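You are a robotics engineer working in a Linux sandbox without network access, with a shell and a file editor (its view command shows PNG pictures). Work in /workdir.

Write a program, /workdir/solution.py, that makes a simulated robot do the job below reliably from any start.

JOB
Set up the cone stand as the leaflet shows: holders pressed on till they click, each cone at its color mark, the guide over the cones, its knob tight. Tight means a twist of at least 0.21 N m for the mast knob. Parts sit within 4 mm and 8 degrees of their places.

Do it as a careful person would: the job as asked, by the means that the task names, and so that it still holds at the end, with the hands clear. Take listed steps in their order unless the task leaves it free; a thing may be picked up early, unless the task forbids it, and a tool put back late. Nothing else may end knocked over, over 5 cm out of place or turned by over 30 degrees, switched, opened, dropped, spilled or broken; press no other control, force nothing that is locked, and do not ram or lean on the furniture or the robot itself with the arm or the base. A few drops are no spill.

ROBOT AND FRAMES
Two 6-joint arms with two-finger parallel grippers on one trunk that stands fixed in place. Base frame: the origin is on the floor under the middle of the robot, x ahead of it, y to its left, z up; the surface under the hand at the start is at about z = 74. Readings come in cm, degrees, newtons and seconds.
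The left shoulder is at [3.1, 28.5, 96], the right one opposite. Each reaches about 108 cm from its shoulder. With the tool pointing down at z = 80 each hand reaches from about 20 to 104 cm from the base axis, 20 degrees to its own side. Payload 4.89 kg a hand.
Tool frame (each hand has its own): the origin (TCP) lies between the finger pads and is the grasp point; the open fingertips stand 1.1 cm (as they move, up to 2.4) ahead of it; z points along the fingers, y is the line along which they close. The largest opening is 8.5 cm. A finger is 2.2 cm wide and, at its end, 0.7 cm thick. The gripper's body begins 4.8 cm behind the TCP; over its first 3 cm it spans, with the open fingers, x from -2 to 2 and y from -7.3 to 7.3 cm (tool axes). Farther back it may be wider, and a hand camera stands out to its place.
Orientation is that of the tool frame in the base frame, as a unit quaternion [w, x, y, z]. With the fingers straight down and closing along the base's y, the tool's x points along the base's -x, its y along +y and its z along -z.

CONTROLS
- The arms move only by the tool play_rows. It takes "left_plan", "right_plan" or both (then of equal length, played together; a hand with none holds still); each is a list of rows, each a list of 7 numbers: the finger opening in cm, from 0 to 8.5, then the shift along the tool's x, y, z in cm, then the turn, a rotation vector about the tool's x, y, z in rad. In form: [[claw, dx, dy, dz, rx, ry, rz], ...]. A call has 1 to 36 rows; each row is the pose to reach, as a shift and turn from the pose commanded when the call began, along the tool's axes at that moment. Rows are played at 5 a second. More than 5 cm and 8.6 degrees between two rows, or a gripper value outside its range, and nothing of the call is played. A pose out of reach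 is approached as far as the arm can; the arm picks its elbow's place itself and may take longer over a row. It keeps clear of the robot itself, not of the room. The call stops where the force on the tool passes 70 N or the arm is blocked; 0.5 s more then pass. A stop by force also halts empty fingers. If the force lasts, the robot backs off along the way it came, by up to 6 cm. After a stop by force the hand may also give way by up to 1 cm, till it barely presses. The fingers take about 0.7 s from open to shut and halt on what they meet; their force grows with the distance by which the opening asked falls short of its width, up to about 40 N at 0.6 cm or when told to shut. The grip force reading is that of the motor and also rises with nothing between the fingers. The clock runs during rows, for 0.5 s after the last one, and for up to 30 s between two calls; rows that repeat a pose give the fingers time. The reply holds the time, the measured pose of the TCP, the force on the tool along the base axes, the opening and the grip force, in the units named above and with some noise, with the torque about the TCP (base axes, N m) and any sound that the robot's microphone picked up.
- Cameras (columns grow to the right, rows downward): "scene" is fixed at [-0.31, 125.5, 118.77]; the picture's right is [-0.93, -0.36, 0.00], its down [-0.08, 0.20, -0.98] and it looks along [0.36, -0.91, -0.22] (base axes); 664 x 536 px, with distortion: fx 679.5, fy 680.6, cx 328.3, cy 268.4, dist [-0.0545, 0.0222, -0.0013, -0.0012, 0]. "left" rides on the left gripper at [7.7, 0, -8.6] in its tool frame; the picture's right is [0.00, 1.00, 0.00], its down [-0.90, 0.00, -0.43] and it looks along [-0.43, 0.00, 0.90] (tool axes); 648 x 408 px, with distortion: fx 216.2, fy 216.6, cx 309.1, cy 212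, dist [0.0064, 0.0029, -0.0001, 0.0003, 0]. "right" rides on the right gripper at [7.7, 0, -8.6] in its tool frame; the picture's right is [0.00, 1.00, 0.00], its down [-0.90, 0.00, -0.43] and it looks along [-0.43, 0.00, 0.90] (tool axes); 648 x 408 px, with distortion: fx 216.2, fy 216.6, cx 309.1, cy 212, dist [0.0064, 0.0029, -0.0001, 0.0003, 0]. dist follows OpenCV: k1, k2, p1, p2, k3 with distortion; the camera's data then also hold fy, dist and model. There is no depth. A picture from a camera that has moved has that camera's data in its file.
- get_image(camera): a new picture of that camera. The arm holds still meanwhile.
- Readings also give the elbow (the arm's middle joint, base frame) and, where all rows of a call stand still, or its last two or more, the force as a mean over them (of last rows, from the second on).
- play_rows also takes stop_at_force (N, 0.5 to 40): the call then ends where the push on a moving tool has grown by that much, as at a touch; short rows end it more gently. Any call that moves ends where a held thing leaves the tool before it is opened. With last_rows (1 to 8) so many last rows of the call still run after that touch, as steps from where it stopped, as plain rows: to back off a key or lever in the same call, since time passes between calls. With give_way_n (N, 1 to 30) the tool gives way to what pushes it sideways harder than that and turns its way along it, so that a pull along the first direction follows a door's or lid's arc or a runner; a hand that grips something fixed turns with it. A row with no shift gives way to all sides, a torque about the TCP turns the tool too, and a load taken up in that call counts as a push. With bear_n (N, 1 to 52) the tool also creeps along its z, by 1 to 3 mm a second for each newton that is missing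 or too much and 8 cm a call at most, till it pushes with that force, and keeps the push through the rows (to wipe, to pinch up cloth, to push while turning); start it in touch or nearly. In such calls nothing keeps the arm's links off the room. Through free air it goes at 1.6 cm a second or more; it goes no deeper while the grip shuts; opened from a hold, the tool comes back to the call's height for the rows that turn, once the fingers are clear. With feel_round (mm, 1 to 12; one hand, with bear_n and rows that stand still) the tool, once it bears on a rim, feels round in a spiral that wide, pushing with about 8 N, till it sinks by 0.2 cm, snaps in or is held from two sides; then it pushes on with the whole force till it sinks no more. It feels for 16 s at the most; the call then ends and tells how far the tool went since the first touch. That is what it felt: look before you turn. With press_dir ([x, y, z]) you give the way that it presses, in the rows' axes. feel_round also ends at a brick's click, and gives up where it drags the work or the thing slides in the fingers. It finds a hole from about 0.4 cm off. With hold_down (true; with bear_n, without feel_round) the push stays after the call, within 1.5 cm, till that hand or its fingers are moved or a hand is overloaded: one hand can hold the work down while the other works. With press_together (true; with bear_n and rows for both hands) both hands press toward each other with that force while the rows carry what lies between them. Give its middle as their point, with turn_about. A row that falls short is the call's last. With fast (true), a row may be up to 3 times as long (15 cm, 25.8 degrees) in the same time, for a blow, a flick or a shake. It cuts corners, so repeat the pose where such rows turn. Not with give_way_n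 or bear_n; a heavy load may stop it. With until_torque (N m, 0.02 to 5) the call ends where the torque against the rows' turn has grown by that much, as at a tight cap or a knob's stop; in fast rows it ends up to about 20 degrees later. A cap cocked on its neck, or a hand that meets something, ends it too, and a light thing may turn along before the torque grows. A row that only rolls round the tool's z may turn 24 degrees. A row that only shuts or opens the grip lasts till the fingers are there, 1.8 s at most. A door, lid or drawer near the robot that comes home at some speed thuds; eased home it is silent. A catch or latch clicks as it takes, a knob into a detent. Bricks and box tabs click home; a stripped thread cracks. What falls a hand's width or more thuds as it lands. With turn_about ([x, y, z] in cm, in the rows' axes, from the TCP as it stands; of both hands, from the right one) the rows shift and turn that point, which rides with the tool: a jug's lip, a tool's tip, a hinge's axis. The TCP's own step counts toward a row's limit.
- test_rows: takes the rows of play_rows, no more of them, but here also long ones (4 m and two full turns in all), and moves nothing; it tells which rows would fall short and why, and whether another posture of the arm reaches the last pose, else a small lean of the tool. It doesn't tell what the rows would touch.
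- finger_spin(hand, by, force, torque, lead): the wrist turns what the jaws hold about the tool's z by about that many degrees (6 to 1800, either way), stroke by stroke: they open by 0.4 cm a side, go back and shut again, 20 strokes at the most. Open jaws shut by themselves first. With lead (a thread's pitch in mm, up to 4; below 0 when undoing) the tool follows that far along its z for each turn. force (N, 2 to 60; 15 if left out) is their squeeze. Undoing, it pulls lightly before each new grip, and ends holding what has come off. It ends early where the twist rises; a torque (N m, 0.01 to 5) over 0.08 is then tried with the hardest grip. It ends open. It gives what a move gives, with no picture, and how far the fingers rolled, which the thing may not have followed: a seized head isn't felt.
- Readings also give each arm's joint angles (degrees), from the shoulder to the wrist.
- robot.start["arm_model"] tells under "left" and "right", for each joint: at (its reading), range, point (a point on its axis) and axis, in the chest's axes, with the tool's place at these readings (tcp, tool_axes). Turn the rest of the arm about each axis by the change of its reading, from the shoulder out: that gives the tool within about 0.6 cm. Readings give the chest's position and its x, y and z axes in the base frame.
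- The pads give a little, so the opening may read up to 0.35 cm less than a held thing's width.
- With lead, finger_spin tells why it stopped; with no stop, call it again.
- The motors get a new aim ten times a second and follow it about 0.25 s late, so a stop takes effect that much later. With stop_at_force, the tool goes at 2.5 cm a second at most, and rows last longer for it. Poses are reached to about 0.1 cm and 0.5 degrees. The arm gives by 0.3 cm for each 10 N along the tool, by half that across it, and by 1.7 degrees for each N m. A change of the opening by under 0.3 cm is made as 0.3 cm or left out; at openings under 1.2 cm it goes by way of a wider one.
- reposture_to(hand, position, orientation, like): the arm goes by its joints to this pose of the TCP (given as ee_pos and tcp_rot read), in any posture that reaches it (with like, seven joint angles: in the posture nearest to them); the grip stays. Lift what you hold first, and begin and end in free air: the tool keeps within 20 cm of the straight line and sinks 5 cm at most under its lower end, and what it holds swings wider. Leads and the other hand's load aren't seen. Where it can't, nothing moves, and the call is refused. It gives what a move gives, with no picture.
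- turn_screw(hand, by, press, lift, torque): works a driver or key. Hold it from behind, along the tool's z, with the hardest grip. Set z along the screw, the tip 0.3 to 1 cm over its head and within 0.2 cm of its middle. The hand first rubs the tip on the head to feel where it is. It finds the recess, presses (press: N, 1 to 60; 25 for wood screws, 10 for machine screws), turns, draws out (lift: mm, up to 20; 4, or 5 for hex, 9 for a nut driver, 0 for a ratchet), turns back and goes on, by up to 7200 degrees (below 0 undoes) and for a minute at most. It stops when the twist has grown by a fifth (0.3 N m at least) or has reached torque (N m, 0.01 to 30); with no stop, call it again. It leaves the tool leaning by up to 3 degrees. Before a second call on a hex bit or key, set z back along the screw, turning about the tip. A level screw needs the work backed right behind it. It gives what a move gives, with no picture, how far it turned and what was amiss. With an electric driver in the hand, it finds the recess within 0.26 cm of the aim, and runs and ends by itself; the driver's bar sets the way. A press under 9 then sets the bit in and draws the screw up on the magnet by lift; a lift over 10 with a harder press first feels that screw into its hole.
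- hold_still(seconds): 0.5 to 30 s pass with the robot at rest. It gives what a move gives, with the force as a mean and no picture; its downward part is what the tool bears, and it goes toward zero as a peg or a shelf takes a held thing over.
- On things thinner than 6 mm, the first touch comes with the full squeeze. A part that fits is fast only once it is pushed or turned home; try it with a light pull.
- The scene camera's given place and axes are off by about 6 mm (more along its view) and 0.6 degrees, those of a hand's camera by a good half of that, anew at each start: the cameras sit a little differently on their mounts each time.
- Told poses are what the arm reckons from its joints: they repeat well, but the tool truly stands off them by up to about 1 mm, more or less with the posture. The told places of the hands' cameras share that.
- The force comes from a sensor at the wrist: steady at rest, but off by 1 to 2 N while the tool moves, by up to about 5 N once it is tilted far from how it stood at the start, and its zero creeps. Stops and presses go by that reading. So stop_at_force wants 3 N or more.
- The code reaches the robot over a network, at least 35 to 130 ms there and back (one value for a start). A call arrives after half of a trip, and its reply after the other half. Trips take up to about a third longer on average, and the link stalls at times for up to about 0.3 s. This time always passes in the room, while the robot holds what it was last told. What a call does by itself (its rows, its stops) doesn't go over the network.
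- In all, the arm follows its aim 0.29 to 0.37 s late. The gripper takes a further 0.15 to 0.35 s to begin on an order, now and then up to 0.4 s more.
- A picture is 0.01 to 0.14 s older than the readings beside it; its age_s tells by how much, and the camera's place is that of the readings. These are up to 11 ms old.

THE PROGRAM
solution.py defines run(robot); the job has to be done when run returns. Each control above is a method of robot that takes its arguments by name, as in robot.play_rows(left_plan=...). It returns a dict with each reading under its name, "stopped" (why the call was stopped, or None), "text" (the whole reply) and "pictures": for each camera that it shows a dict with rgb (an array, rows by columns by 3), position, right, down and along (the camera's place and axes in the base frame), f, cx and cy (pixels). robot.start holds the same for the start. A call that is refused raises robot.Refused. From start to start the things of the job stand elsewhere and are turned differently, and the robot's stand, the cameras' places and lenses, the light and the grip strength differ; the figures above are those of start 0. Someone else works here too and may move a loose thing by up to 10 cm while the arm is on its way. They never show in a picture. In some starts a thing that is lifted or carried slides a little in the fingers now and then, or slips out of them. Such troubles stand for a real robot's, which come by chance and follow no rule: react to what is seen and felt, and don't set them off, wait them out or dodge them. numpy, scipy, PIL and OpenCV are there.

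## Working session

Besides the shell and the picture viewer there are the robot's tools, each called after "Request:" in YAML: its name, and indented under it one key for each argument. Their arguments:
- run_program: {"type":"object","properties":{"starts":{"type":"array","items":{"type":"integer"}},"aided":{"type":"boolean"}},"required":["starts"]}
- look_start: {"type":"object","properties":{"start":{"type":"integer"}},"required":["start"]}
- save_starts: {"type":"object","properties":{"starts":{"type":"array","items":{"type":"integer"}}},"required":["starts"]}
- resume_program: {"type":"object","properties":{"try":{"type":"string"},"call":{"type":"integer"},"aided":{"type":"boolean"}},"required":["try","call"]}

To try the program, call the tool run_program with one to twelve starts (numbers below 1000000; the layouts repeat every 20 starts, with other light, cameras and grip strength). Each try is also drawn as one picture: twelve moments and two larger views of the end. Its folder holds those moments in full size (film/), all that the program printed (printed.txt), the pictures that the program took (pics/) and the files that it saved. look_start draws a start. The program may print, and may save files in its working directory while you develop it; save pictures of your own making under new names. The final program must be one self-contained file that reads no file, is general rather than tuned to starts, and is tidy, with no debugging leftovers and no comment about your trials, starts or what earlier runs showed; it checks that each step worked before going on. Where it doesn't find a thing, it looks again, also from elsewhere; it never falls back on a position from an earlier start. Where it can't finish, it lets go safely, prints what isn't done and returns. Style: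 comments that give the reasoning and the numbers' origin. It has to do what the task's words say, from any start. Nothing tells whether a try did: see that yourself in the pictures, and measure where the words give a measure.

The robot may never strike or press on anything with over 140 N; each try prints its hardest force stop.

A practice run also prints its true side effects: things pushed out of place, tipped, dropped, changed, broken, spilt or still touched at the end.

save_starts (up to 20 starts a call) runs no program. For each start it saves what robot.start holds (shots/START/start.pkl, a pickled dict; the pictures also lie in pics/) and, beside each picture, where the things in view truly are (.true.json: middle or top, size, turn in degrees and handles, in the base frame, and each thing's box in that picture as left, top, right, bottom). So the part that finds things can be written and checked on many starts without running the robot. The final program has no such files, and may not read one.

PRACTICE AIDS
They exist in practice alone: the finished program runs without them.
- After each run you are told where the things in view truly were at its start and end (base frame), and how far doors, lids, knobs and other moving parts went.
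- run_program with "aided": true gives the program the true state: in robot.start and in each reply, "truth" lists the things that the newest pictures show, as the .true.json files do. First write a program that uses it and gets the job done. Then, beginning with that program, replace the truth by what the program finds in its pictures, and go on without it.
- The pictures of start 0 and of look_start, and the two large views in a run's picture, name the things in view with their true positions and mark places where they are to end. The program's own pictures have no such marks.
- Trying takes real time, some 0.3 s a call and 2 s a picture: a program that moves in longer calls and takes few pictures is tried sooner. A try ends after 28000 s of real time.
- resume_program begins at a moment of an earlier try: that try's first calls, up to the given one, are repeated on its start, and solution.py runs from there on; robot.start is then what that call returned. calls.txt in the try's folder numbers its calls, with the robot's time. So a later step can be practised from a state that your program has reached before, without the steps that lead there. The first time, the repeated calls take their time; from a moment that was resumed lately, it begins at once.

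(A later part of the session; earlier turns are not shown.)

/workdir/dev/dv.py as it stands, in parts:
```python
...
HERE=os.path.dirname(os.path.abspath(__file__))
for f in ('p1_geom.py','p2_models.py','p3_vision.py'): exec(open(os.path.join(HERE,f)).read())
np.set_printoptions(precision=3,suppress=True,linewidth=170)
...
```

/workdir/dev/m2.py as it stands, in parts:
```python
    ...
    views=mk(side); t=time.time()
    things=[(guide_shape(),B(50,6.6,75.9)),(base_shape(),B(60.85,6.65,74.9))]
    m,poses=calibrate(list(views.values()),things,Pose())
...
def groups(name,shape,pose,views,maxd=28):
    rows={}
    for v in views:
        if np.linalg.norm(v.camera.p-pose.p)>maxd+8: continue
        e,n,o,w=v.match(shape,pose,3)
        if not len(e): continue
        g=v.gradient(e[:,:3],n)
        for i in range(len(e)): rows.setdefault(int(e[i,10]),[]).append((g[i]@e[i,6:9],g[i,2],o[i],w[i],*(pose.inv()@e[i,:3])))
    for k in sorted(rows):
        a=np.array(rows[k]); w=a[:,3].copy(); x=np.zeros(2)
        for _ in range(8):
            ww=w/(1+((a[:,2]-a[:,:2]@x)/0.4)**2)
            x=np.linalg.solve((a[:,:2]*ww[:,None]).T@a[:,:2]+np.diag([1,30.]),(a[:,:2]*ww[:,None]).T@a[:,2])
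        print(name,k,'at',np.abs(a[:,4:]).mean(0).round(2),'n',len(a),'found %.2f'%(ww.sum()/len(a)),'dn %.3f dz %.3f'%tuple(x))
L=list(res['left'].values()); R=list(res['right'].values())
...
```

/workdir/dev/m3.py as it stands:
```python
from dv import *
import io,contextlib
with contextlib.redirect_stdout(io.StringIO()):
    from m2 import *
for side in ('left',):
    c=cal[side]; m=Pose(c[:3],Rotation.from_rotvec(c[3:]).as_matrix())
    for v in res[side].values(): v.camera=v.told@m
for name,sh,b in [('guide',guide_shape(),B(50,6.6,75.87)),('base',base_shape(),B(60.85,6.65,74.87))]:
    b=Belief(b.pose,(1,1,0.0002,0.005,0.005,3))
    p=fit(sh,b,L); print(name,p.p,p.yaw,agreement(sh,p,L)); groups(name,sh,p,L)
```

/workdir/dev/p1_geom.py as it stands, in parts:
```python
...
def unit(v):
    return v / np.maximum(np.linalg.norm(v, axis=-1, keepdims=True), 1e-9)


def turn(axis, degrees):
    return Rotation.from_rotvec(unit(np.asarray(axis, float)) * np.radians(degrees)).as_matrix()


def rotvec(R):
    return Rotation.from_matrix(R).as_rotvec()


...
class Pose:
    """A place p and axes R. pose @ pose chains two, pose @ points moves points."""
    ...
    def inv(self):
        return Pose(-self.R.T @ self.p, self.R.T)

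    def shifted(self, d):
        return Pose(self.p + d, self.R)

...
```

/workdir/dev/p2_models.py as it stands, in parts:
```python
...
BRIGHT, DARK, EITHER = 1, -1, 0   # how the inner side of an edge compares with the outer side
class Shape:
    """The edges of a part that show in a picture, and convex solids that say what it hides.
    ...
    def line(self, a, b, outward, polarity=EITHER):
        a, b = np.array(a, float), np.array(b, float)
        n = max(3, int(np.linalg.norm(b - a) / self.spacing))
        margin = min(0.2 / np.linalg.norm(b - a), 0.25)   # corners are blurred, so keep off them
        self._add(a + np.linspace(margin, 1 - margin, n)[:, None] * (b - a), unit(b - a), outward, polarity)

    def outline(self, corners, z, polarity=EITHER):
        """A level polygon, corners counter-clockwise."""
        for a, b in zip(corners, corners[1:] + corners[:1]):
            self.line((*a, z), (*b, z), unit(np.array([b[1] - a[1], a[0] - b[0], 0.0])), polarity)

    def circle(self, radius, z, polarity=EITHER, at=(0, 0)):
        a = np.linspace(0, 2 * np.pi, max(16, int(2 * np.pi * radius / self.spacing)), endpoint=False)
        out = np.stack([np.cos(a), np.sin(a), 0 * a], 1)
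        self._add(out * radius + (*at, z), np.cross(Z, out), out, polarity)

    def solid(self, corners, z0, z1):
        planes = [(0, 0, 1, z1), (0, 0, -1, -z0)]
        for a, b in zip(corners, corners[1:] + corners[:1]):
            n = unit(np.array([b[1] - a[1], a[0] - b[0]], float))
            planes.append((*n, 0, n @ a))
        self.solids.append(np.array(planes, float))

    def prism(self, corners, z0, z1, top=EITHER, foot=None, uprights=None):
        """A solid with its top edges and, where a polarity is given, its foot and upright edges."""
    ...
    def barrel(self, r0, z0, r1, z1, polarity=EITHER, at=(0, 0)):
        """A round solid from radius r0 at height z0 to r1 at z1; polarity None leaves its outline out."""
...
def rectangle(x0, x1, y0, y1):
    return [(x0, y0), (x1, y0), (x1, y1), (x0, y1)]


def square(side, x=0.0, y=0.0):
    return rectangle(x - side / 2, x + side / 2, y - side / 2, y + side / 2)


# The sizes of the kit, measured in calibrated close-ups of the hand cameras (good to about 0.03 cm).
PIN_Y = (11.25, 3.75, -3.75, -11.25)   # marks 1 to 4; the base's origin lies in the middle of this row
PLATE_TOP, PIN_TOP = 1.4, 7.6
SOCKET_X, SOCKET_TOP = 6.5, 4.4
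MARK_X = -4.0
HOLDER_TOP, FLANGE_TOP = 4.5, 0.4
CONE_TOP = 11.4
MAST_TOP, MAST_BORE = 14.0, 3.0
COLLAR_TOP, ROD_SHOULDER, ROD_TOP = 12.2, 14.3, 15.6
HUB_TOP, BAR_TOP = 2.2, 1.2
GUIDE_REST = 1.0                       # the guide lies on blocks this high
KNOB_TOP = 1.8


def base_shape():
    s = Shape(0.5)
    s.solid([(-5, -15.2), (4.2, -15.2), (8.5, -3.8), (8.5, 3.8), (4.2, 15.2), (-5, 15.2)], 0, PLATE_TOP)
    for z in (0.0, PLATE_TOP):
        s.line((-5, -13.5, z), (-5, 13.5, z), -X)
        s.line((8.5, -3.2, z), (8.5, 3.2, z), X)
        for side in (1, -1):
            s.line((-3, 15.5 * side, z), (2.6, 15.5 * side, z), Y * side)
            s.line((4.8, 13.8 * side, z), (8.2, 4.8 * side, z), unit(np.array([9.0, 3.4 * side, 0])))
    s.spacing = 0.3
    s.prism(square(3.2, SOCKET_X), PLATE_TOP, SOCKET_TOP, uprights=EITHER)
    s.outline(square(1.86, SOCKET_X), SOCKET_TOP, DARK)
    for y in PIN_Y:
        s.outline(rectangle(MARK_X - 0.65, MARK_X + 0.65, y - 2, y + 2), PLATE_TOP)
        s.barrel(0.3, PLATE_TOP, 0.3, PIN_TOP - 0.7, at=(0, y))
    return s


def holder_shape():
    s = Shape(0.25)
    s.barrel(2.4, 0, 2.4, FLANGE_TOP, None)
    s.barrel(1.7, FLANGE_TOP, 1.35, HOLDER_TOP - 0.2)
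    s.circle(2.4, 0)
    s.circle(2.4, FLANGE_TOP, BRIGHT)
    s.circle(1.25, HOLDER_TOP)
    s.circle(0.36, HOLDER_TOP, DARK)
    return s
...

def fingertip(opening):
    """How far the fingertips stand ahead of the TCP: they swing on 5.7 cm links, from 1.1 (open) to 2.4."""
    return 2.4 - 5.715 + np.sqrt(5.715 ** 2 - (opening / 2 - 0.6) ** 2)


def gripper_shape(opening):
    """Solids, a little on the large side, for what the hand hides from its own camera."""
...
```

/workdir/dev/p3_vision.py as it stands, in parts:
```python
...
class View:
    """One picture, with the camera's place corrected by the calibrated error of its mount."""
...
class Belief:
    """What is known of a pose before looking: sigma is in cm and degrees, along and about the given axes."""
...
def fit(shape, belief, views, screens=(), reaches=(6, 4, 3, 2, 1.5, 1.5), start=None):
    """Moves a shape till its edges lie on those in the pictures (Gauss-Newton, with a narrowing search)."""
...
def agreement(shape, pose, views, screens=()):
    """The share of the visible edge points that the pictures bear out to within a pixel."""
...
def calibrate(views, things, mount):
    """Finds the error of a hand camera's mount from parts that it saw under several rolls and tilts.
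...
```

```bash
cd /workdir/dev; python3 - <<'E'
s=open('p2_models.py').read()
a=s.index('# The sizes of the kit'); b=s.index('def fingertip')
s=s[:a]+'''# The sizes of the kit, measured in calibrated close-ups of the hand cameras (good to about 0.03 cm).
PIN_Y = (11.25, 3.75, -3.75, -11.25)   # marks 1 to 4; the base's origin lies in the middle of this row
PLATE_TOP, PIN_TOP = 1.6, 7.6
SOCKET_X, SOCKET_TOP = 6.4, 4.6
MARK_X = -4.0
HOLDER_TOP, FLANGE_TOP = 4.5, 0.4
CONE_TOP = 11.3
MAST_TOP, MAST_BORE = 14.0, 3.0
COLLAR_TOP, ROD_SHOULDER, ROD_TOP = 12.15, 14.25, 15.55
HUB_TOP, BAR_TOP = 2.2, 1.2
GUIDE_REST = 1.0                       # the guide lies on blocks this high
KNOB_TOP = 1.8


def base_shape():
    s = Shape(0.5)
    s.solid([(-4.9, -15.2), (4.0, -15.2), (8.4, -3.8), (8.4, 3.8), (4.0, 15.2), (-4.9, 15.2)], 0, PLATE_TOP)
    s.line((-4.95, -13.5, 0), (-4.95, 13.5, 0), -X)
    s.line((-4.9, -13.5, PLATE_TOP), (-4.9, 13.5, PLATE_TOP), -X)
    s.line((8.4, -3.2, PLATE_TOP), (8.4, 3.2, PLATE_TOP), X)
    for side in (1, -1):
        s.line((-3, 15.38 * side, PLATE_TOP), (2.6, 15.38 * side, PLATE_TOP), Y * side)
        s.line((4.63, 13.73 * side, PLATE_TOP), (8.03, 4.73 * side, PLATE_TOP), unit(np.array([9.0, 3.4 * side, 0])))
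    s.spacing = 0.3
    s.prism(square(3.2, SOCKET_X), PLATE_TOP, SOCKET_TOP, uprights=EITHER)
    s.outline(square(1.86, SOCKET_X), SOCKET_TOP, DARK)
    for y in PIN_Y:
        s.outline(rectangle(MARK_X - 0.7, MARK_X + 0.7, y - 2, y + 2), PLATE_TOP)
        s.barrel(0.3, PLATE_TOP, 0.3, PIN_TOP - 0.7, at=(0, y))
    return s


def holder_shape():
    s = Shape(0.25)
    s.barrel(2.4, 0, 2.4, FLANGE_TOP, None)
    s.barrel(1.72, FLANGE_TOP, 1.37, HOLDER_TOP - 0.3)
    s.circle(2.4, FLANGE_TOP, BRIGHT)
    s.circle(1.2, HOLDER_TOP)
    s.circle(0.32, HOLDER_TOP, DARK)
    return s


def cone_shape():
    s = Shape(0.3)
    s.barrel(2.87, 1.0, 2.03, 9.8)
    s.barrel(1.25, 9.8, 1.15, CONE_TOP, None)
    s.circle(2.83, 1.0)
    s.circle(1.15, CONE_TOP, BRIGHT)
    s.circle(0.83, CONE_TOP, DARK)
    s.circle(1.26, 10.3, BRIGHT)
    return s


def mast_shape():
    s = Shape(0.3)
    s.prism(square(1.78), 0, MAST_TOP, uprights=EITHER)
    s.outline(square(1.25), MAST_TOP, DARK)
    return s


def rod_shape():
    s = Shape(0.25)
    s.prism(square(2.6), COLLAR_TOP - 0.35, COLLAR_TOP, foot=EITHER)
    s.prism(square(1.18), 0, ROD_SHOULDER, uprights=EITHER)
    s.barrel(0.3, ROD_SHOULDER, 0.3, ROD_TOP)
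    return s


def guide_shape():
    s = Shape(0.3)
    s.prism(square(2.8), 0, HUB_TOP, BRIGHT, uprights=EITHER)
    s.outline(square(1.25), HUB_TOP, DARK)
    s.solid(rectangle(-SOCKET_X, -1.4, -0.7, 0.7), 0, BAR_TOP)
    for side in (1, -1):
        s.line((0.8 - SOCKET_X, 0.7 * side, BAR_TOP), (-1.4, 0.7 * side, BAR_TOP), Y * side, BRIGHT)
    s.spacing = 0.5
    s.prism(rectangle(-SOCKET_X - 0.8, -SOCKET_X + 0.8, -12.8, 12.8), 0, BAR_TOP, BRIGHT, BRIGHT)
    for y in PIN_Y:
        s.circle(0.3, BAR_TOP, DARK, (-SOCKET_X, y))
    return s


def knob_shape():
    s = Shape(0.2)
    s.barrel(1.45, 0, 1.45, KNOB_TOP - 0.3, DARK)
    s.circle(1.42, 0, DARK)
    s.circle(1.43, KNOB_TOP - 0.3, DARK)
    return s


'''+s[b:]
open('p2_models.py','w').write(s)
s=open('m2.py').read()
s=s.replace("        print(name,k,'at'","        if (abs(x[0])>0.03 or abs(x[1])>0.05) and len(a)>30: print(name,k,'at'").replace("60.85,6.65,74.9","60.8,6.62,74.9")
open('m2.py','w').write(s)
E
python3 m2.py; python3 m3.py
```

```text
left [ 0.185 -0.14  -0.69 ] [-0.029  0.338  0.246] dots [ 0.19  -0.145 -0.738] [-0.067  0.331  0.261] 1.8966574668884277
[49.95   6.543 75.836] 0.452710472780428 0.8541461009781417
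[60.779  6.629 74.849] 0.41244687225905813 0.717841255503427
right [-0.16  -0.224  0.151] [0.059 0.094 0.116] dots [-0.157 -0.216  0.129] [0.062 0.099 0.063] 0.9790947437286377
[50.076  6.515 75.95 ] 0.42079979879520507 0.819677497051833
[60.896  6.605 74.953] 0.3517444818753558 0.6832700629661209
holder [ 56.63  -16.126  74.931] 0.011333951852657379 0.7603063871382285
holder 0 at [1.53 1.52 0.4 ] n 697 found 0.85 dn 0.023 dz 0.099
holder 1 at [0.76 0.77 4.5 ] n 403 found 0.37 dn -0.048 dz 0.043
cone [50.761 28.458 74.903] -0.02305057926318554 0.740336164017591
cone 0 at [1.7 1.9 1. ] n 241 found 0.49 dn -0.028 dz 0.114
cone 3 at [ 0.79  0.81 10.3 ] n 87 found 0.62 dn 0.019 dz 0.109
mast [ 66.805 -15.354  74.93 ] 1.050294692301119 0.6908986309310889
rod [ 66.863 -23.345  74.931] 0.18198255946437417 0.6110896238901613
rod 2 at [ 0.62  1.3  12.15] n 53 found 0.52 dn -0.006 dz 0.058
rod 6 at [ 0.61  1.3  11.8 ] n 40 found 0.45 dn -0.077 dz 0.028
rod 7 at [ 1.3   0.62 11.8 ] n 54 found 0.62 dn -0.045 dz 0.015
knob [ 48.788 -11.98   74.931] 0.0032858300281769174 0.6711946459387682
knob 0 at [0.91 0.88 0.  ] n 216 found 0.73 dn 0.001 dz 0.103
knob 1 at [0.91 0.9  1.5 ] n 623 found 0.44 dn 0.051 dz -0.089
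guide [49.94   6.546 75.87 ] 0.43258744639589364 0.8561172395103006
guide 5 at [1.4  1.4  1.13] n 65 found 0.48 dn -0.035 dz 0.000
guide 19 at [5.6  6.82 0.  ] n 473 found 0.46 dn -0.062 dz -0.082
base [60.777  6.626 74.87 ] 0.3638234938520169 0.7172822396761701
base 0 at [4.95 6.73 0.  ] n 543 found 0.38 dn -0.087 dz -0.012
base 1 at [4.9  6.63 1.6 ] n 785 found 0.62 dn -0.064 dz -0.173
base 3 at [ 1.47 15.38  1.6 ] n 122 found 0.81 dn -0.033 dz 0.031
base 8 at [8.   0.75 4.6 ] n 132 found 0.77 dn -0.048 dz -0.009
base 12 at [8.   1.6  3.16] n 47 found 0.63 dn -0.040 dz -0.000
base 18 at [5.47 0.43 4.6 ] n 77 found 0.85 dn 0.030 dz 0.009
base 19 at [4.   9.25 1.6 ] n 56 found 0.90 dn 0.015 dz 0.053
base 21 at [ 3.99 13.25  1.6 ] n 55 found 0.88 dn 0.003 dz 0.069
base 22 at [ 4.7  11.25  1.6 ] n 182 found 0.77 dn -0.080 dz 0.060
base 23 at [4.01 1.75 1.6 ] n 57 found 0.86 dn 0.005 dz 0.061
base 24 at [3.3  3.75 1.6 ] n 191 found 0.71 dn 0.019 dz 0.055
base 25 at [4.01 5.75 1.6 ] n 58 found 0.83 dn 0.005 dz 0.072
base 26 at [4.7  3.76 1.6 ] n 203 found 0.24 dn -0.020 dz -0.094
base 28 at [3.3  3.74 1.6 ] n 181 found 0.76 dn 0.028 dz 0.052
base 30 at [4.7  3.73 1.6 ] n 193 found 0.28 dn -0.016 dz -0.070
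base 31 at [ 4.02 13.25  1.6 ] n 49 found 0.77 dn 0.000 dz 0.060
base 32 at [ 3.3  11.16  1.6 ] n 159 found 0.72 dn 0.033 dz 0.030
base 33 at [3.99 9.25 1.6 ] n 53 found 0.78 dn -0.000 dz 0.054
base 34 at [ 4.7  11.25  1.6 ] n 169 found 0.34 dn 0.088 dz -0.044
```

```bash
cd /workdir/dev; python3 - <<'E'
s=open('p2_models.py').read()
s=s.replace("HOLDER_TOP, FLANGE_TOP = 4.5, 0.4","HOLDER_TOP, FLANGE_TOP = 4.5, 0.5")
s=s.replace("""    s.line((-4.95, -13.5, 0), (-4.95, 13.5, 0), -X)
    s.line((-4.9, -13.5, PLATE_TOP), (-4.9, 13.5, PLATE_TOP), -X)
""","""    s.line((-4.95, -13.5, PLATE_TOP - 0.15), (-4.95, 13.5, PLATE_TOP - 0.15), -X)
""")
s=s.replace("""        s.outline(rectangle(MARK_X - 0.7, MARK_X + 0.7, y - 2, y + 2), PLATE_TOP)
""","""        z = PLATE_TOP + 0.05   # the marks are labels; their front edges blend with that of the plate
        s.line((MARK_X + 0.7, y - 2, z), (MARK_X + 0.7, y + 2, z), X)
        for side in (1, -1):
            s.line((MARK_X - 0.7, y + 2 * side, z), (MARK_X + 0.7, y + 2 * side, z), Y * side)
""")
s=s.replace("s.circle(1.2, HOLDER_TOP)","s.circle(1.17, HOLDER_TOP)").replace("s.circle(2.83, 1.0)","s.circle(2.82, 1.1)").replace("s.circle(1.26, 10.3, BRIGHT)","s.circle(1.27, 10.4, BRIGHT)").replace("s.circle(1.42, 0, DARK)","s.circle(1.42, 0.1, DARK)")
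open('p2_models.py','w').write(s)
E
cat > x_hand.py <<'E'
import pickle
np.set_printoptions(precision=3,suppress=True,linewidth=170)
DOWN = np.diag([-1.0, 1.0, -1.0])
def tool_axes(yaw=0.0, lean=0.0): return turn(Z, yaw) @ turn(Y, -lean) @ DOWN
LOG=[]
class Hand:
    def __init__(self, robot, side):
        self.robot, self.side, self.mount, self.opening = robot, side, Pose(), 8.5
        self.read(robot.start)
    def read(self, reply):
        w, x, y, z = reply[self.side + "_tcp_rot"]
        self.pose = Pose(reply[self.side + "_ee_pos"], Rotation.from_quat([x, y, z, w]).as_matrix())
        self.width = reply[self.side + "_width"]
        self.force = np.array(reply[self.side + "_force"]); self.torque=np.array(reply[self.side + "_ft_torque"])
        self.reply=reply
        return reply
    def brief(self,tag):
        r=self.reply
        extra=[l for l in r['text'].split('\n') if not l.startswith(('time_s','left_','right_','chest','left joints','right joints'))]
        print(f"  {tag}: t={r['time_s']} p={self.pose.p} f={self.force} tq={self.torque} w={self.width} ff={r[self.side+'_finger_force']}",extra)
    def play(self, rows, **o):
        return self.read(self.robot.play_rows(**{self.side + "_plan": [[float(v) for v in r] for r in rows]}, **o))
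    def move(self, goal, step=4.0, hold=0, **o):
        d = self.pose.inv() @ goal; w = rotvec(d.R)
        n = int(np.ceil(max(np.linalg.norm(d.p) / step, np.degrees(np.linalg.norm(w)) / 8, 1)))
        if n+hold>36:
            self.move(self.pose@Pose(d.p/2,Rotation.from_rotvec(w/2).as_matrix()),step,**o); return self.move(goal,step,hold,**o)
        rows = [[self.opening, *(d.p * k / n), *(w * k / n)] for k in range(1, n + 1)]
        r=self.play(rows + rows[-1:] * hold, **o)
        if r['stopped'] and not o: self.brief('STOP')
        return r
    def by(self,d,**o): return self.move(self.pose.shifted(d),**o)
    def jaws(self, opening, n=2):
        self.opening = opening
        return self.play([[opening, 0, 0, 0, 0, 0, 0]] * n)
    def look(self,tag=''):
        pic=self.robot.get_image(camera=self.side)["pictures"][self.side]
        LOG.append((tag,self.side,pic,self.pose.p,self.pose.R,self.width,self.mount.p,self.mount.R))
        return View(pic, self.mount, (gripper_shape(self.width), self.pose))
E
cat > e4.py <<'E'
SH=dict(base=base_shape(),holder=holder_shape(),cone=cone_shape(),mast=mast_shape(),rod=rod_shape(),guide=guide_shape(),knob=knob_shape())
def standing(p,s=1.): return Belief(p,(s,s,0.02,0.05,0.05,4))
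def run(robot):
    try: go(robot)
    finally: pickle.dump(LOG,open('log.pkl','wb'))
def go(robot):
    L,R=Hand(robot,'left'),Hand(robot,'right')
    T=robot.start['truth']
    def tr(n,off=0,z=74.9):
        out=[]
        for t in T:
            if t['name']==n:
                yaw=t['yaw']+90 if n not in('cone holder','thread cone','mast knob') else 0
                out.append(Pose((*t['centre'][:2],z),turn(Z,yaw))@Pose((off,0,0)))
        return out
    base=tr('cone stand base',-1.75)[0]; guide=tr('thread guide',2.9,75.9)[0]
    park={L:Pose((42,45,108),DOWN),R:Pose((42,-45,108),DOWN)}
    R.move(park[R])
    for h in (L,R):
        views=[]
        for yaw,lean,dx in ((0,0,0),(80,0,0),(-80,0,0),(0,25,-3),(0,-20,0)):
            h.move(Pose(guide.p*[1,1,0]+[3+dx,0,93],tool_axes(yaw,lean)),hold=1); views.append(h.look('cal'))
        B=lambda p:Belief(p,(1,1,0.1,0.05,0.05,3))
        h.mount,(g,b)=calibrate(views,[(SH['guide'],B(guide)),(SH['base'],B(base))],Pose())
        print(h.side,h.mount.p,np.degrees(rotvec(h.mount.R)),g.p,b.p,b.yaw)
        h.z0=(g.p[2]-1+b.p[2])/2; h.base=b; h.guide=g
        if h is L: h.move(park[h])
    def take(h,name,pose,height,opening,lean=0,yaw=0):
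        pose=Pose((*pose.p[:2],h.z0+(1 if name=='guide' else 0)),pose.R)
        sh=SH[name]; A=tool_axes(yaw,lean)
        h.opening=opening
        h.move(Pose((*h.pose.p[:2],max(h.pose.p[2],96)),h.pose.R))
        h.move(Pose((*pose.p[:2],max(96,pose.p[2]+height+5)),A))
        h.move(Pose(pose.p+Z*(height+5),A),hold=1); v=h.look(name+' hover')
        pose=fit(sh,standing(pose),[v]); print(name,'hover',pose.p,pose.yaw,agreement(sh,pose,[v]))
        if name in('mast','rod','guide'): A=tool_axes(yaw+pose.yaw,lean)
        h.move(Pose(pose.p+Z*height,A),step=2,hold=1); v=h.look(name+' at')
        p2=fit(sh,standing(pose),[v]); print(name,'at',p2.p,p2.yaw,agreement(sh,p2,[v]),'tcp',h.pose.p)
        h.jaws(0); h.brief('shut')
        grip=h.pose.inv()@p2
        h.by(Z*4,step=1.5); h.brief('lift')
        return grip
    def inhand(h,name,grip,v):
        p=fit(SH[name],Belief(h.pose@grip,(0.3,0.1,0.3,1,3,1),h.pose.R),[v]); g=h.pose.inv()@p
        print('  in hand',g.p-grip.p,'rot',np.degrees(rotvec(g.R@grip.R.T)),agreement(SH[name],p,[v])); return g
    def place(h,name,grip,local,gap,depth,force,safe=96):
        b=h.base
        h.move(Pose((*h.pose.p[:2],safe),h.pose.R))
        tool=(b@Pose(local))@grip.inv()
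        h.move(Pose((*tool.p[:2],max(safe,tool.p[2]+depth+gap)),tool.R))
        h.move(tool.shifted(Z*(depth+gap)),step=2.5,hold=1); v=h.look(name+' over')
        g=inhand(h,name,grip,v)
        b=h.base=fit(SH['base'],standing(b),[v],[(SH[name],h.pose@g)]); print('  base',b.p,b.yaw)
        tool=(b@Pose(local))@grip.inv()
        h.move(tool.shifted(Z*(depth+0.4)),hold=1); h.brief('over'); print('  err',h.pose.p-tool.p, np.degrees(rotvec(h.pose.R@tool.R.T)))
        h.move(tool.shifted(-Z*0.5),step=0.5,stop_at_force=4); h.brief('touch'); print('  above seat',h.pose.p-tool.p)
        h.play([[0,0,0,0,0,0,0]]*10,bear_n=force); h.brief('bear'); print('  above seat',h.pose.p-tool.p)
        h.by(Z*abs(h.force[2])*0.03); h.brief('unload');print('  above seat',h.pose.p-tool.p)
        return tool
    def leave(h,name,opening,seat):
        h.jaws(opening); h.by(Z*5,step=2,hold=1); v=h.look(name+' left')
        p=fit(SH[name],Belief(seat,(.3,.3,.3,2,2,2)),[v]); print('  seated',(seat.inv()@p).p,p.tilt,agreement(SH[name],p,[v]))
    for pose,y in zip(tr('cone holder'),PIN_Y):
        grip=take(R,'holder',pose,3.6,5.5)
        place(R,'holder',grip,(0,y,PLATE_TOP),1,6,25,92)
        leave(R,'holder',5,R.base@Pose((0,y,PLATE_TOP)))
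    R.by(Z*15); R.move(park[R])
    cones=tr('thread cone')
    for k,y in zip((0,1,2,3),PIN_Y):
        grip=take(L,'cone',cones[k],10.0,6.5)
        place(L,'cone',grip,(0,y,PLATE_TOP+FLANGE_TOP),1,5.6,6,100)
        leave(L,'cone',5.5,L.base@Pose((0,y,PLATE_TOP+FLANGE_TOP)))
    L.by(Z*10); L.move(park[L])
    grip=take(R,'mast',tr('lower mast')[0],13,4)
    place(R,'mast',grip,(SOCKET_X,0,PLATE_TOP),1,3,20,100)
    leave(R,'mast',4,R.base@Pose((SOCKET_X,0,PLATE_TOP)))
    grip=take(R,'rod',tr('mast rod')[0],14.8,4)
    z=PLATE_TOP+MAST_TOP-MAST_BORE
    place(R,'rod',grip,(SOCKET_X,0,z),1,3,20,108)
    leave(R,'rod',4,R.base@Pose((SOCKET_X,0,z)))
    R.by(-X*15)
    grip=take(R,'guide',R.guide,2.6,5)
    z+=COLLAR_TOP
    R.by(Z*24)
    place(R,'guide',grip,(SOCKET_X,0,z),1,3.4,8,108)
    leave(R,'guide',5,R.base@Pose((SOCKET_X,0,z)))
    R.by(-X*20-Y*20)
    grip=take(R,'knob',tr('mast knob')[0],2.5,5)
    R.by(Z*26)
    place(R,'knob',grip,(SOCKET_X,0,z+HUB_TOP),1,1.2,5,108)
    for i in range(3):
        R.read(robot.finger_spin(hand='right',by=720,force=20,torque=0.3,lead=1.0)); R.brief('spin')
        R.look('spun')
    R.jaws(6); R.by(Z*5); R.look('end')
E
cat p1_geom.py p2_models.py p3_vision.py x_hand.py e4.py > ../solution.py
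```

```text
(no output)
```

Request:
run_program:
  starts: [0]
  aided: true

```text
start 0: the program ran to its end; ended at 546 s after 264 calls; force stops 0; side effects: none; picture: runs/007_start0/film.png
truly, at the start (base frame, cm): cone stand base middle [62.6, 6.7, 78.7], turned -90.0 degrees; thread cone middle [59.7, 44.8, 80.6], turned 145.0 degrees; thread cone middle [50.7, 28.5, 80.6], turned 177.0 degrees; thread cone middle [60.8, 30.3, 80.6], turned 144.0 degrees; thread cone middle [47.8, 43.5, 80.6], turned 114.0 degrees; lower mast middle [66.7, -15.3, 81.9], turned -90.0 degrees; mast rod middle [66.8, -23.3, 82.7], turned -90.0 degrees; thread guide middle [47.0, 6.6, 77.0], turned -90.0 degrees; cone holder middle [46.5, -26.8, 77.1], turned 90.0 degrees; cone holder middle [42.8, -34.9, 77.1], turned 17.0 degrees; cone holder middle [56.5, -16.0, 77.1], turned 45.0 degrees; cone holder middle [59.7, -30.9, 77.1], turned 136.0 degrees; mast knob middle [48.7, -11.9, 75.8], turned 90.0 degrees; cone stand board middle [56.0, 6.6, 75.6], turned -90.0 degrees; cone stand leaflet middle [86.6, 5.5, 87.3], turned -85.0 degrees
truly, at the end (base frame, cm): cone stand base middle [62.6, 6.7, 78.7], turned -90.0 degrees; thread cone middle [60.6, 17.8, 84.3], turned 145.0 degrees; thread cone middle [60.7, 10.6, 83.5], turned 177.0 degrees; thread cone middle [60.8, 2.9, 84.3], turned 143.0 degrees; thread cone middle [60.8, -4.6, 82.7], turned 115.0 degrees; lower mast middle [67.2, 6.7, 83.5], turned -91.0 degrees; mast rod middle [67.2, 6.7, 95.3], turned -93.0 degrees; thread guide middle [60.8, 6.7, 77.3], turned -89.0 degrees; cone holder middle [60.7, 17.9, 80.4], turned 90.0 degrees; cone holder middle [60.7, 10.5,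 79.5], turned 17.0 degrees; cone holder middle [60.8, 2.9, 80.3], turned 44.0 degrees; cone holder middle [60.8, -4.5, 78.7], turned 137.0 degrees; mast knob middle [67.2, 6.7, 102.8], turned 105.0 degrees; cone stand leaflet middle [86.6, 5.5, 87.3], turned -85.0 degrees; cone stand board middle [56.0, 6.6, 75.6], turned -90.0 degrees
t [-0.031  0.379  0.423] 0.6120863896971241
  base [61.052  6.646 74.939] 0.46186592890129213
  over: t=341.4 p=[ 67.42   6.59 106.04] f=[-0.1 -0.2 -0.7] tq=[ 0.01 -0.01  0.  ] w=2.81 ff=40.0 []
  err [ 0.024 -0.007  3.779] [-0.095  0.16   0.149]
  touch: t=343.1 p=[ 67.44   6.61 104.38] f=[ 0.4 -0.2  1.5] tq=[0.01 0.06 0.  ] w=2.81 ff=39.7 ["stopped in row 6 (right hand): the force on the tool changed by as much as was asked; the commanded pose now lies on the row's line, as far along as the tool got"]
  above seat [0.044 0.013 2.119]
  bear: t=345.9 p=[ 67.43   6.62 104.37] f=[ 0.2 -0.4  7.1] tq=[0.04 0.1  0.  ] w=2.81 ff=39.7 []
  above seat [0.034 0.023 2.109]
  unload: t=346.9 p=[ 67.42   6.62 104.37] f=[ 0.3 -0.2  3.9] tq=[0.   0.07 0.  ] w=2.81 ff=39.7 []
  above seat [0.024 0.023 2.109]
  seated [ 0.034 -0.021 -0.03 ] 0.5885492607026409 0.11749848016316362
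knob hover [ 48.777 -11.978  74.965] -0.0004966994829274457 0.5667296976485642
knob at [ 48.802 -11.952  74.965] 0.00029413211484904754 0.3374939921383855 tcp [ 48.76 -11.96  77.49]
  shut: t=361.0 p=[ 48.75 -11.95  77.49] f=[ 0.4 -0.2  0. ] tq=[0.01 0.06 0.02] w=3.0 ff=39.4 []
  lift: t=362.4 p=[ 48.75 -11.96  81.44] f=[ 0.1  0.  -0.9] tq=[-0.02  0.03  0.  ] w=3.0 ff=40.4 []
  in hand [ 0.033 -0.033 -0.127] rot [-0.096 -0.765 -0.001] 0.5009027065129799
  base [61.006  6.595 74.931] 0.5424035909524308
  over: t=370.2 p=[ 67.4    6.67 106.02] f=[ 0.3  0.1 -0.3] tq=[-0.02  0.05  0.01] w=3.0 ff=40.1 []
  err [0.051 0.019 1.612] [-0.355 -0.336  0.03 ]
  touch: t=371.7 p=[ 67.3    6.62 105.07] f=[0.3 0.1 1.2] tq=[-0.02  0.12  0.01] w=3.0 ff=40.6 ["stopped in row 5 (right hand): the force on the tool changed by as much as was asked; the commanded pose now lies on the row's line, as far along as the tool got"]
  above seat [-0.049 -0.031  0.662]
  bear: t=374.5 p=[ 67.37   6.67 105.06] f=[ 0.1 -0.3  3.9] tq=[0.04 0.04 0.01] w=3.0 ff=39.9 []
  above seat [0.021 0.019 0.652]
  unload: t=375.5 p=[ 67.31   6.66 105.06] f=[ 0.2 -0.3  2.2] tq=[ 0.05 -0.01  0.  ] w=3.0 ff=39.4 []
  above seat [-0.039  0.009  0.652]
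  spin: t=430.5 p=[ 67.28   6.72 104.96] f=[ 0.6 -0.1 -0.3] tq=[0.  0.1 0. ] w=4.49 ff=0.0 ['fingers rolled: 720.0', 'strokes: 6']
  spin: t=485.9 p=[ 66.95   6.8  104.93] f=[ 0.  -0.3 -0.4] tq=[0.02 0.02 0.  ] w=4.49 ff=0.0 ['fingers rolled: 720.0', 'strokes: 6']
  spin: t=542.8 p=[ 66.91   6.88 104.91] f=[ 0.2 -0.1  0.2] tq=[-0.02  0.03  0.  ] w=4.44 ff=0.0 ['fingers rolled: 720.0', 'strokes: 6']
```

```bash
cd /workdir; sed -e "s/the force on the tool changed by.*got/force/" -e "s/ ff=[0-9.]*//" runs/007_start0/printed.txt | grep -v -E "shut:|lift:|over:" | head -150 | cut -c1-150
```

```text
left [ 0.193 -0.143 -0.715] [-0.055  0.332  0.202] [49.953  6.529 75.835] [60.799  6.625 74.846] 0.46364321703688816
right [-0.146 -0.211  0.124] [0.067 0.096 0.043] [50.052  6.535 75.963] [60.907  6.618 74.968] 0.39087093619148433
holder hover [ 46.634 -26.889  74.979] -0.0010889231037854625 0.7105145050355499
holder at [ 46.592 -26.896  74.992] -0.0052679396637929496 0.846310047613304 tcp [ 46.67 -26.78  78.61]
  in hand [0.027 0.07  0.388] rot [-0.155 -0.485 -0.001] 0.7593859860015474
  base [60.912  6.605 74.946] 0.3513786002473928
  err [0.04  0.069 6.386] [-0.457 -0.23   0.102]
  touch: t=59.6 p=[60.98 17.97 85.75] f=[ 0.1  0.  -0.6] tq=[0.01 0.02 0.  ] w=3.24 ["stopped in row 4 (right hand): force"]
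  above seat [0.06  0.049 5.566]
  bear: t=62.4 p=[60.92 17.93 81.76] f=[-6.2 -4.5 11.9] tq=[-0.12  0.17  0.02] w=3.24 []
  above seat [-0.     0.009  1.576]
  unload: t=63.3 p=[60.92 17.92 81.76] f=[-2.1 -1.4  4.4] tq=[-0.05  0.08  0.03] w=3.24 []
  above seat [-0.    -0.001  1.576]
  seated [0.211 0.014 0.077] 1.7749590000433988 0.2306508696992429
holder hover [ 42.859 -34.906  74.973] 0.0019083603677840014 0.6967638726563743
holder at [ 42.859 -34.915  74.982] 0.004950640375635178 0.7547684638307488 tcp [ 42.84 -34.89  78.49]
  in hand [-0.02   0.031  0.38 ] rot [-0.406 -1.172 -0.01 ] 0.7780602775872001
  base [60.948  6.616 74.954] 0.2697217702788851
  err [ 0.001 -0.079  6.388] [-0.017  0.248 -0.035]
  touch: t=87.6 p=[60.88 10.38 85.64] f=[ 0.2 -0.2 -0.4] tq=[ 0.01  0.04 -0.01] w=3.24 ["stopped in row 4 (right hand): force"]
  above seat [-0.029 -0.009  5.578]
  bear: t=90.4 p=[60.82 10.44 81.43] f=[-4.9  0.4  7.7] tq=[-0.05  0.2  -0.01] w=3.24 []
  above seat [-0.089  0.051  1.368]
  unload: t=91.4 p=[60.85 10.43 81.14] f=[-4.4  1.1  1.5] tq=[0.08 0.11 0.02] w=3.24 []
  above seat [-0.059  0.041  1.078]
  seated [0.072 0.004 0.352] 1.527404472737845 0.41432149713893524
holder hover [ 56.622 -16.089  74.978] -0.0006469276011290064 0.7635398275034244
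holder at [ 56.615 -16.117  74.991] -7.703714982786125e-05 0.8079567744961108 tcp [ 56.62 -16.1   78.59]
  in hand [ 0.001 -0.011  0.409] rot [-0.063 -1.751 -0.   ] 0.7409497411830113
  base [60.908  6.627 74.957] 0.19177084936788555
  err [ 0.066 -0.052  6.425] [-0.029 -0.318  0.267]
  touch: t=113.0 p=[60.97  2.87 85.66] f=[ 0.2 -0.1 -0.5] tq=[ 0.02  0.05 -0.02] w=3.19 ["stopped in row 4 (right hand): force"]
  above seat [ 0.026 -0.012  5.545]
  bear: t=115.7 p=[60.91  2.89 81.64] f=[-5.6  0.6 14.1] tq=[-0.02  0.1   0.  ] w=3.19 []
  above seat [-0.034  0.008  1.525]
  unload: t=116.7 p=[60.91  2.89 81.64] f=[-3.4  1.8  6.7] tq=[0.01 0.06 0.  ] w=3.19 []
  above seat [-0.034  0.008  1.525]
  seated [ 0.161  0.057 -0.006] 1.9771526071795533 0.21990834995522163
holder hover [ 59.839 -30.991  74.978] -0.0009505837249539816 0.7902720441807252
holder at [ 59.831 -30.995  74.992] 0.0016252784801854539 0.8270999290324166 tcp [ 59.87 -30.99  78.56]
  in hand [0.017 0.029 0.451] rot [-0.285 -1.946 -0.008] 0.6871042981863946
  base [60.928  6.657 74.95 ] 0.30872177998579897
  err [-0.016 -0.061  6.415] [-0.023  0.133 -0.307]
  touch: t=141.5 p=[60.99 -4.57 82.42] f=[ 0.3 -0.2 -3.1] tq=[0.02 0.04 0.  ] w=3.19 ["stopped in row 11 (right hand): force"]
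  above seat [-0.036  0.019  2.305]
  bear: t=144.3 p=[60.96 -4.56 80.17] f=[-6.9 -3.9 22.4] tq=[-0.04  0.19  0.01] w=3.19 ['heard: snap']
  above seat [-0.066  0.029  0.055]
  unload: t=145.3 p=[60.96 -4.55 80.18] f=[-3. -2.  7.] tq=[0.05 0.05 0.03] w=3.19 []
  above seat [-0.066  0.039  0.065]
  seated [-0.106  0.019  0.157] 1.076038099481026 0.7238904208329093
cone hover [59.803 44.733 74.859] -0.00017591619623277994 0.8470376410577495
cone at [59.793 44.735 74.881] 0.0010007726661110396 0.6668592806583616 tcp [59.87 44.71 84.85]
  in hand [ 0.037  0.    -0.209] rot [-0.522 -0.751 -0.003] 0.9700823466545138
  base [60.841  6.622 74.834] 0.4571804512135638
  err [ 0.032 -0.04   6.011] [ 0.01  -0.107 -0.341]
  touch: t=174.1 p=[60.79 17.84 88.54] f=[ 0.1 -0.3 -0.3] tq=[0.02 0.04 0.03] w=4.15 ["stopped in row 12 (left hand): force"]
  above seat [-0.028 -0.02   1.631]
  bear: t=176.9 p=[60.79 17.83 88.53] f=[-0.9 -0.1  5.1] tq=[0.07 0.08 0.04] w=4.15 []
  above seat [-0.028 -0.03   1.621]
  unload: t=177.9 p=[60.79 17.83 88.53] f=[-0.5  0.2  2.9] tq=[-0.01  0.03  0.04] w=4.15 []
  above seat [-0.028 -0.03   1.621]
  seated [0.093 0.193 0.283] 0.7670953223992406 0.4008661641736076
cone hover [50.831 28.467 74.854] 0.0014072787461764978 0.8626423303439953
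cone at [50.824 28.497 74.881] 0.004246122969299052 0.7281376951836881 tcp [50.76 28.5  84.84]
  in hand [ 0.058 -0.014 -0.266] rot [ 0.176 -0.754  0.002] 0.8939991345608178
  base [60.853  6.633 74.834] 0.36639056117155266
  err [-0.027  0.019  6.018] [-0.091 -0.012 -0.133]
  touch: t=201.2 p=[60.79 10.41 87.88] f=[ 0.   0.1 -0.6] tq=[-0.05  0.02  0.01] w=4.2 ["stopped in row 13 (left hand): force"]
  above seat [0.023 0.019 0.968]
  bear: t=203.9 p=[60.8  10.42 87.77] f=[-0.8  0.6  4.8] tq=[-0.02  0.12  0.01] w=4.2 []
  above seat [0.033 0.029 0.858]
  unload: t=204.9 p=[60.77 10.41 87.78] f=[1.2 0.8 3.1] tq=[ 0.03 -0.02 -0.01] w=4.2 []
  above seat [0.003 0.019 0.868]
  seated [ 0.01  -0.052  0.818] 2.8301541975848563 0.6046790902193775
cone hover [60.948 30.233 74.853] 0.0012668397666584894 0.8436865447105232
cone at [60.902 30.277 74.869] 0.004434879465412788 0.6427129090766256 tcp [60.87 30.2  84.83]
  in hand [ 0.03  -0.06  -0.271] rot [-0.258 -0.679 -0.003] 0.8648142225910894
  base [60.844  6.647 74.83 ] 0.21045317248500411
  err [ 0.    -0.003  6.019] [ 0.014 -0.131 -0.206]
  touch: t=227.5 p=[60.87  2.83 88.46] f=[0.  0.4 0.3] tq=[-0.08  0.    0.02] w=4.13 ["stopped in row 12 (left hand): force"]
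  above seat [ 0.01  -0.013  1.549]
  bear: t=230.3 p=[60.87  2.83 88.46] f=[-0.9  0.7  4.7] tq=[-0.04  0.08  0.02] w=4.13 []
  above seat [ 0.01  -0.013  1.549]
  unload: t=231.3 p=[60.87  2.83 88.46] f=[-0.5  0.5  2.9] tq=[-0.06  0.03  0.01] w=4.13 []
  above seat [ 0.01  -0.013  1.549]
  seated [0.03  0.097 0.227] 0.44974394314865335 0.4039306652614939
cone hover [47.925 43.429 74.855] 0.00113399724375904 0.7928657302275642
cone at [47.907 43.477 74.877] 0.003436092928186574 0.7112174971595303 tcp [47.92 43.4  84.83]
  in hand [ 0.05  -0.084 -0.177] rot [-0.233 -0.57  -0.001] 0.9338411754648237
  base [60.849  6.651 74.826] 0.39199846054541676
  err [-0.031 -0.057  5.999] [ 0.016 -0.006  0.07 ]
  touch: t=257.5 p=[61.   -4.63 86.95] f=[-0.5  0.1  1.7] tq=[-0.01 -0.03  0.04] w=4.25 ["stopped in row 13 (left hand): force"]
  above seat [0.059 0.033 0.059]
  bear: t=260.2 p=[61.01 -4.63 86.95] f=[-1.2  0.7  5.1] tq=[-0.01 -0.01  0.02] w=4.25 []
  above seat [0.069 0.033 0.059]
  unload: t=261.2 p=[61.01 -4.63 86.95] f=[-0.6  0.5  2.9] tq=[-0.04 -0.01  0.02] w=4.25 []
  above seat [0.069 0.033 0.059]
  seated [-0.099 -0.109  0.262] 0.2764413416119179 0.7504766450894527
mast hover [ 66.852 -15.334  74.96 ] 1.2080285516912157 0.8342028502156312
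mast at [ 66.939 -15.316  74.96 ] 1.1971700689077682 0.7869290560518603 tcp [ 66.8  -15.36  87.93]
  in hand [ 0.11  -0.037 -0.001] rot [-0.115  0.596 -0.053] 0.8965903871332251
  base [60.944  6.633 74.945] 0.3032933726051117
  err [-0.002 -0.019  3.424] [-0.142 -0.333 -0.138]
  touch: t=288.8 p=[67.23  6.68 89.52] f=[ 0.5 -0.1  0.6] tq=[ 0.09 -0.08  0.02] w=1.8 ["stopped in row 8 (right hand): force"]
  above seat [ 0.028  0.061 -0.006]
  bear: t=291.6 p=[67.25  6.71 89.51] f=[-1.2 -1.2 18.9] tq=[-0.09  0.18  0.02] w=1.8 []
  above seat [ 0.048  0.091 -0.016]
  unload: t=292.6 p=[67.22  6.66 89.52] f=[0.4 0.2 9.8] tq=[ 0.06 -0.04  0.01] w=1.8 []
  above seat [ 0.018  0.041 -0.006]
  seated [-0.229 -0.025 -0.168] 1.0799144351188845 0.7873436991773035
rod hover [ 66.908 -23.325  74.966] 0.36338086486491045 0.7213360943868229
rod at [ 66.877 -23.316  74.964] 0.40751580030846357 0.7628361706502177 tcp [ 66.89 -23.31  89.79]
  in hand [-0.066 -0.037 -0.036] rot [ 0.142 -0.29   0.011] 0.7819057174731148
  base [60.946  6.605 74.941] 0.35188034166003074
  err [-0.003  0.022  3.422] [-0.003  0.015 -0.403]
  touch: t=315.2 p=[ 67.39   6.64 102.39] f=[-0.1 -0.1  0.8] tq=[0.06 0.05 0.01] w=1.2 ["stopped in row 8 (right hand): force"]
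  above seat [ 0.037 -0.008  0.022]
  bear: t=318.0 p=[ 67.39   6.71 102.37] f=[-0.6 -0.7 20.1] tq=[-0.06  0.24  0.  ] w=1.2 []
  above seat [0.037 0.062 0.002]
  unload: t=318.9 p=[ 67.43   6.63 102.38] f=[-0.4 -0.2  9.4] tq=[0.05 0.17 0.  ] w=1.2 []
  above seat [ 0.077 -0.018  0.012]
  seated [-0.093  0.049  0.004] 0.2837766781598643 0.5900550349937481
guide hover [50.072  6.544 75.969] 0.4257468488050303 0.8713096097661789
guide at [50.1    6.558 75.979] 0.49724315928240265 0.6670965243038738 tcp [50.05  6.46 78.53]
  in hand [ 0.037 -0.101  0.029] rot [-0.031  0.379  0.423] 0.6120863896971241
  base [61.052  6.646 74.939] 0.46186592890129213
  err [ 0.024 -0.007  3.779] [-0.095  0.16   0.149]
  touch: t=343.1 p=[ 67.44   6.61 104.38] f=[ 0.4 -0.2  1.5] tq=[0.01 0.06 0.  ] w=2.81 ["stopped in row 6 (right hand): force"]
  above seat [0.044 0.013 2.119]
  bear: t=345.9 p=[ 67.43   6.62 104.37] f=[ 0.2 -0.4  7.1] tq=[0.04 0.1  0.  ] w=2.81 []
  above seat [0.034 0.023 2.109]
  unload: t=346.9 p=[ 67.42   6.62 104.37] f=[ 0.3 -0.2  3.9] tq=[0.   0.07 0.  ] w=2.81 []
  above seat [0.024 0.023 2.109]
  seated [ 0.034 -0.021 -0.03 ] 0.5885492607026409 0.11749848016316362
knob hover [ 48.777 -11.978  74.965] -0.0004966994829274457 0.5667296976485642
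knob at [ 48.802 -11.952  74.965] 0.00029413211484904754 0.3374939921383855 tcp [ 48.76 -11.96  77.49]
  in hand [ 0.033 -0.033 -0.127] rot [-0.096 -0.765 -0.001] 0.5009027065129799
  base [61.006  6.595 74.931] 0.5424035909524308
  err [0.051 0.019 1.612] [-0.355 -0.336  0.03 ]
  touch: t=371.7 p=[ 67.3    6.62 105.07] f=[0.3 0.1 1.2] tq=[-0.02  0.12  0.01] w=3.0 ["stopped in row 5 (right hand): force"]
  above seat [-0.049 -0.031  0.662]
  bear: t=374.5 p=[ 67.37   6.67 105.06] f=[ 0.1 -0.3  3.9] tq=[0.04 0.04 0.01] w=3.0 []
  above seat [0.021 0.019 0.652]
  unload: t=375.5 p=[ 67.31   6.66 105.06] f=[ 0.2 -0.3  2.2] tq=[ 0.05 -0.01  0.  ] w=3.0 []
  above seat [-0.039  0.009  0.652]
  spin: t=430.5 p=[ 67.28   6.72 104.96] f=[ 0.6 -0.1 -0.3] tq=[0.  0.1 0. ] w=4.49 ['fingers rolled: 720.0', 'strokes: 6']
  spin: t=485.9 p=[ 66.95   6.8  104.93] f=[ 0.  -0.3 -0.4] tq=[0.02 0.02 0.  ] w=4.49 ['fingers rolled: 720.0', 'strokes: 6']
  spin: t=542.8 p=[ 66.91   6.88 104.91] f=[ 0.2 -0.1  0.2] tq=[-0.02  0.03  0.  ] w=4.44 ['fingers rolled: 720.0', 'strokes: 6']
```

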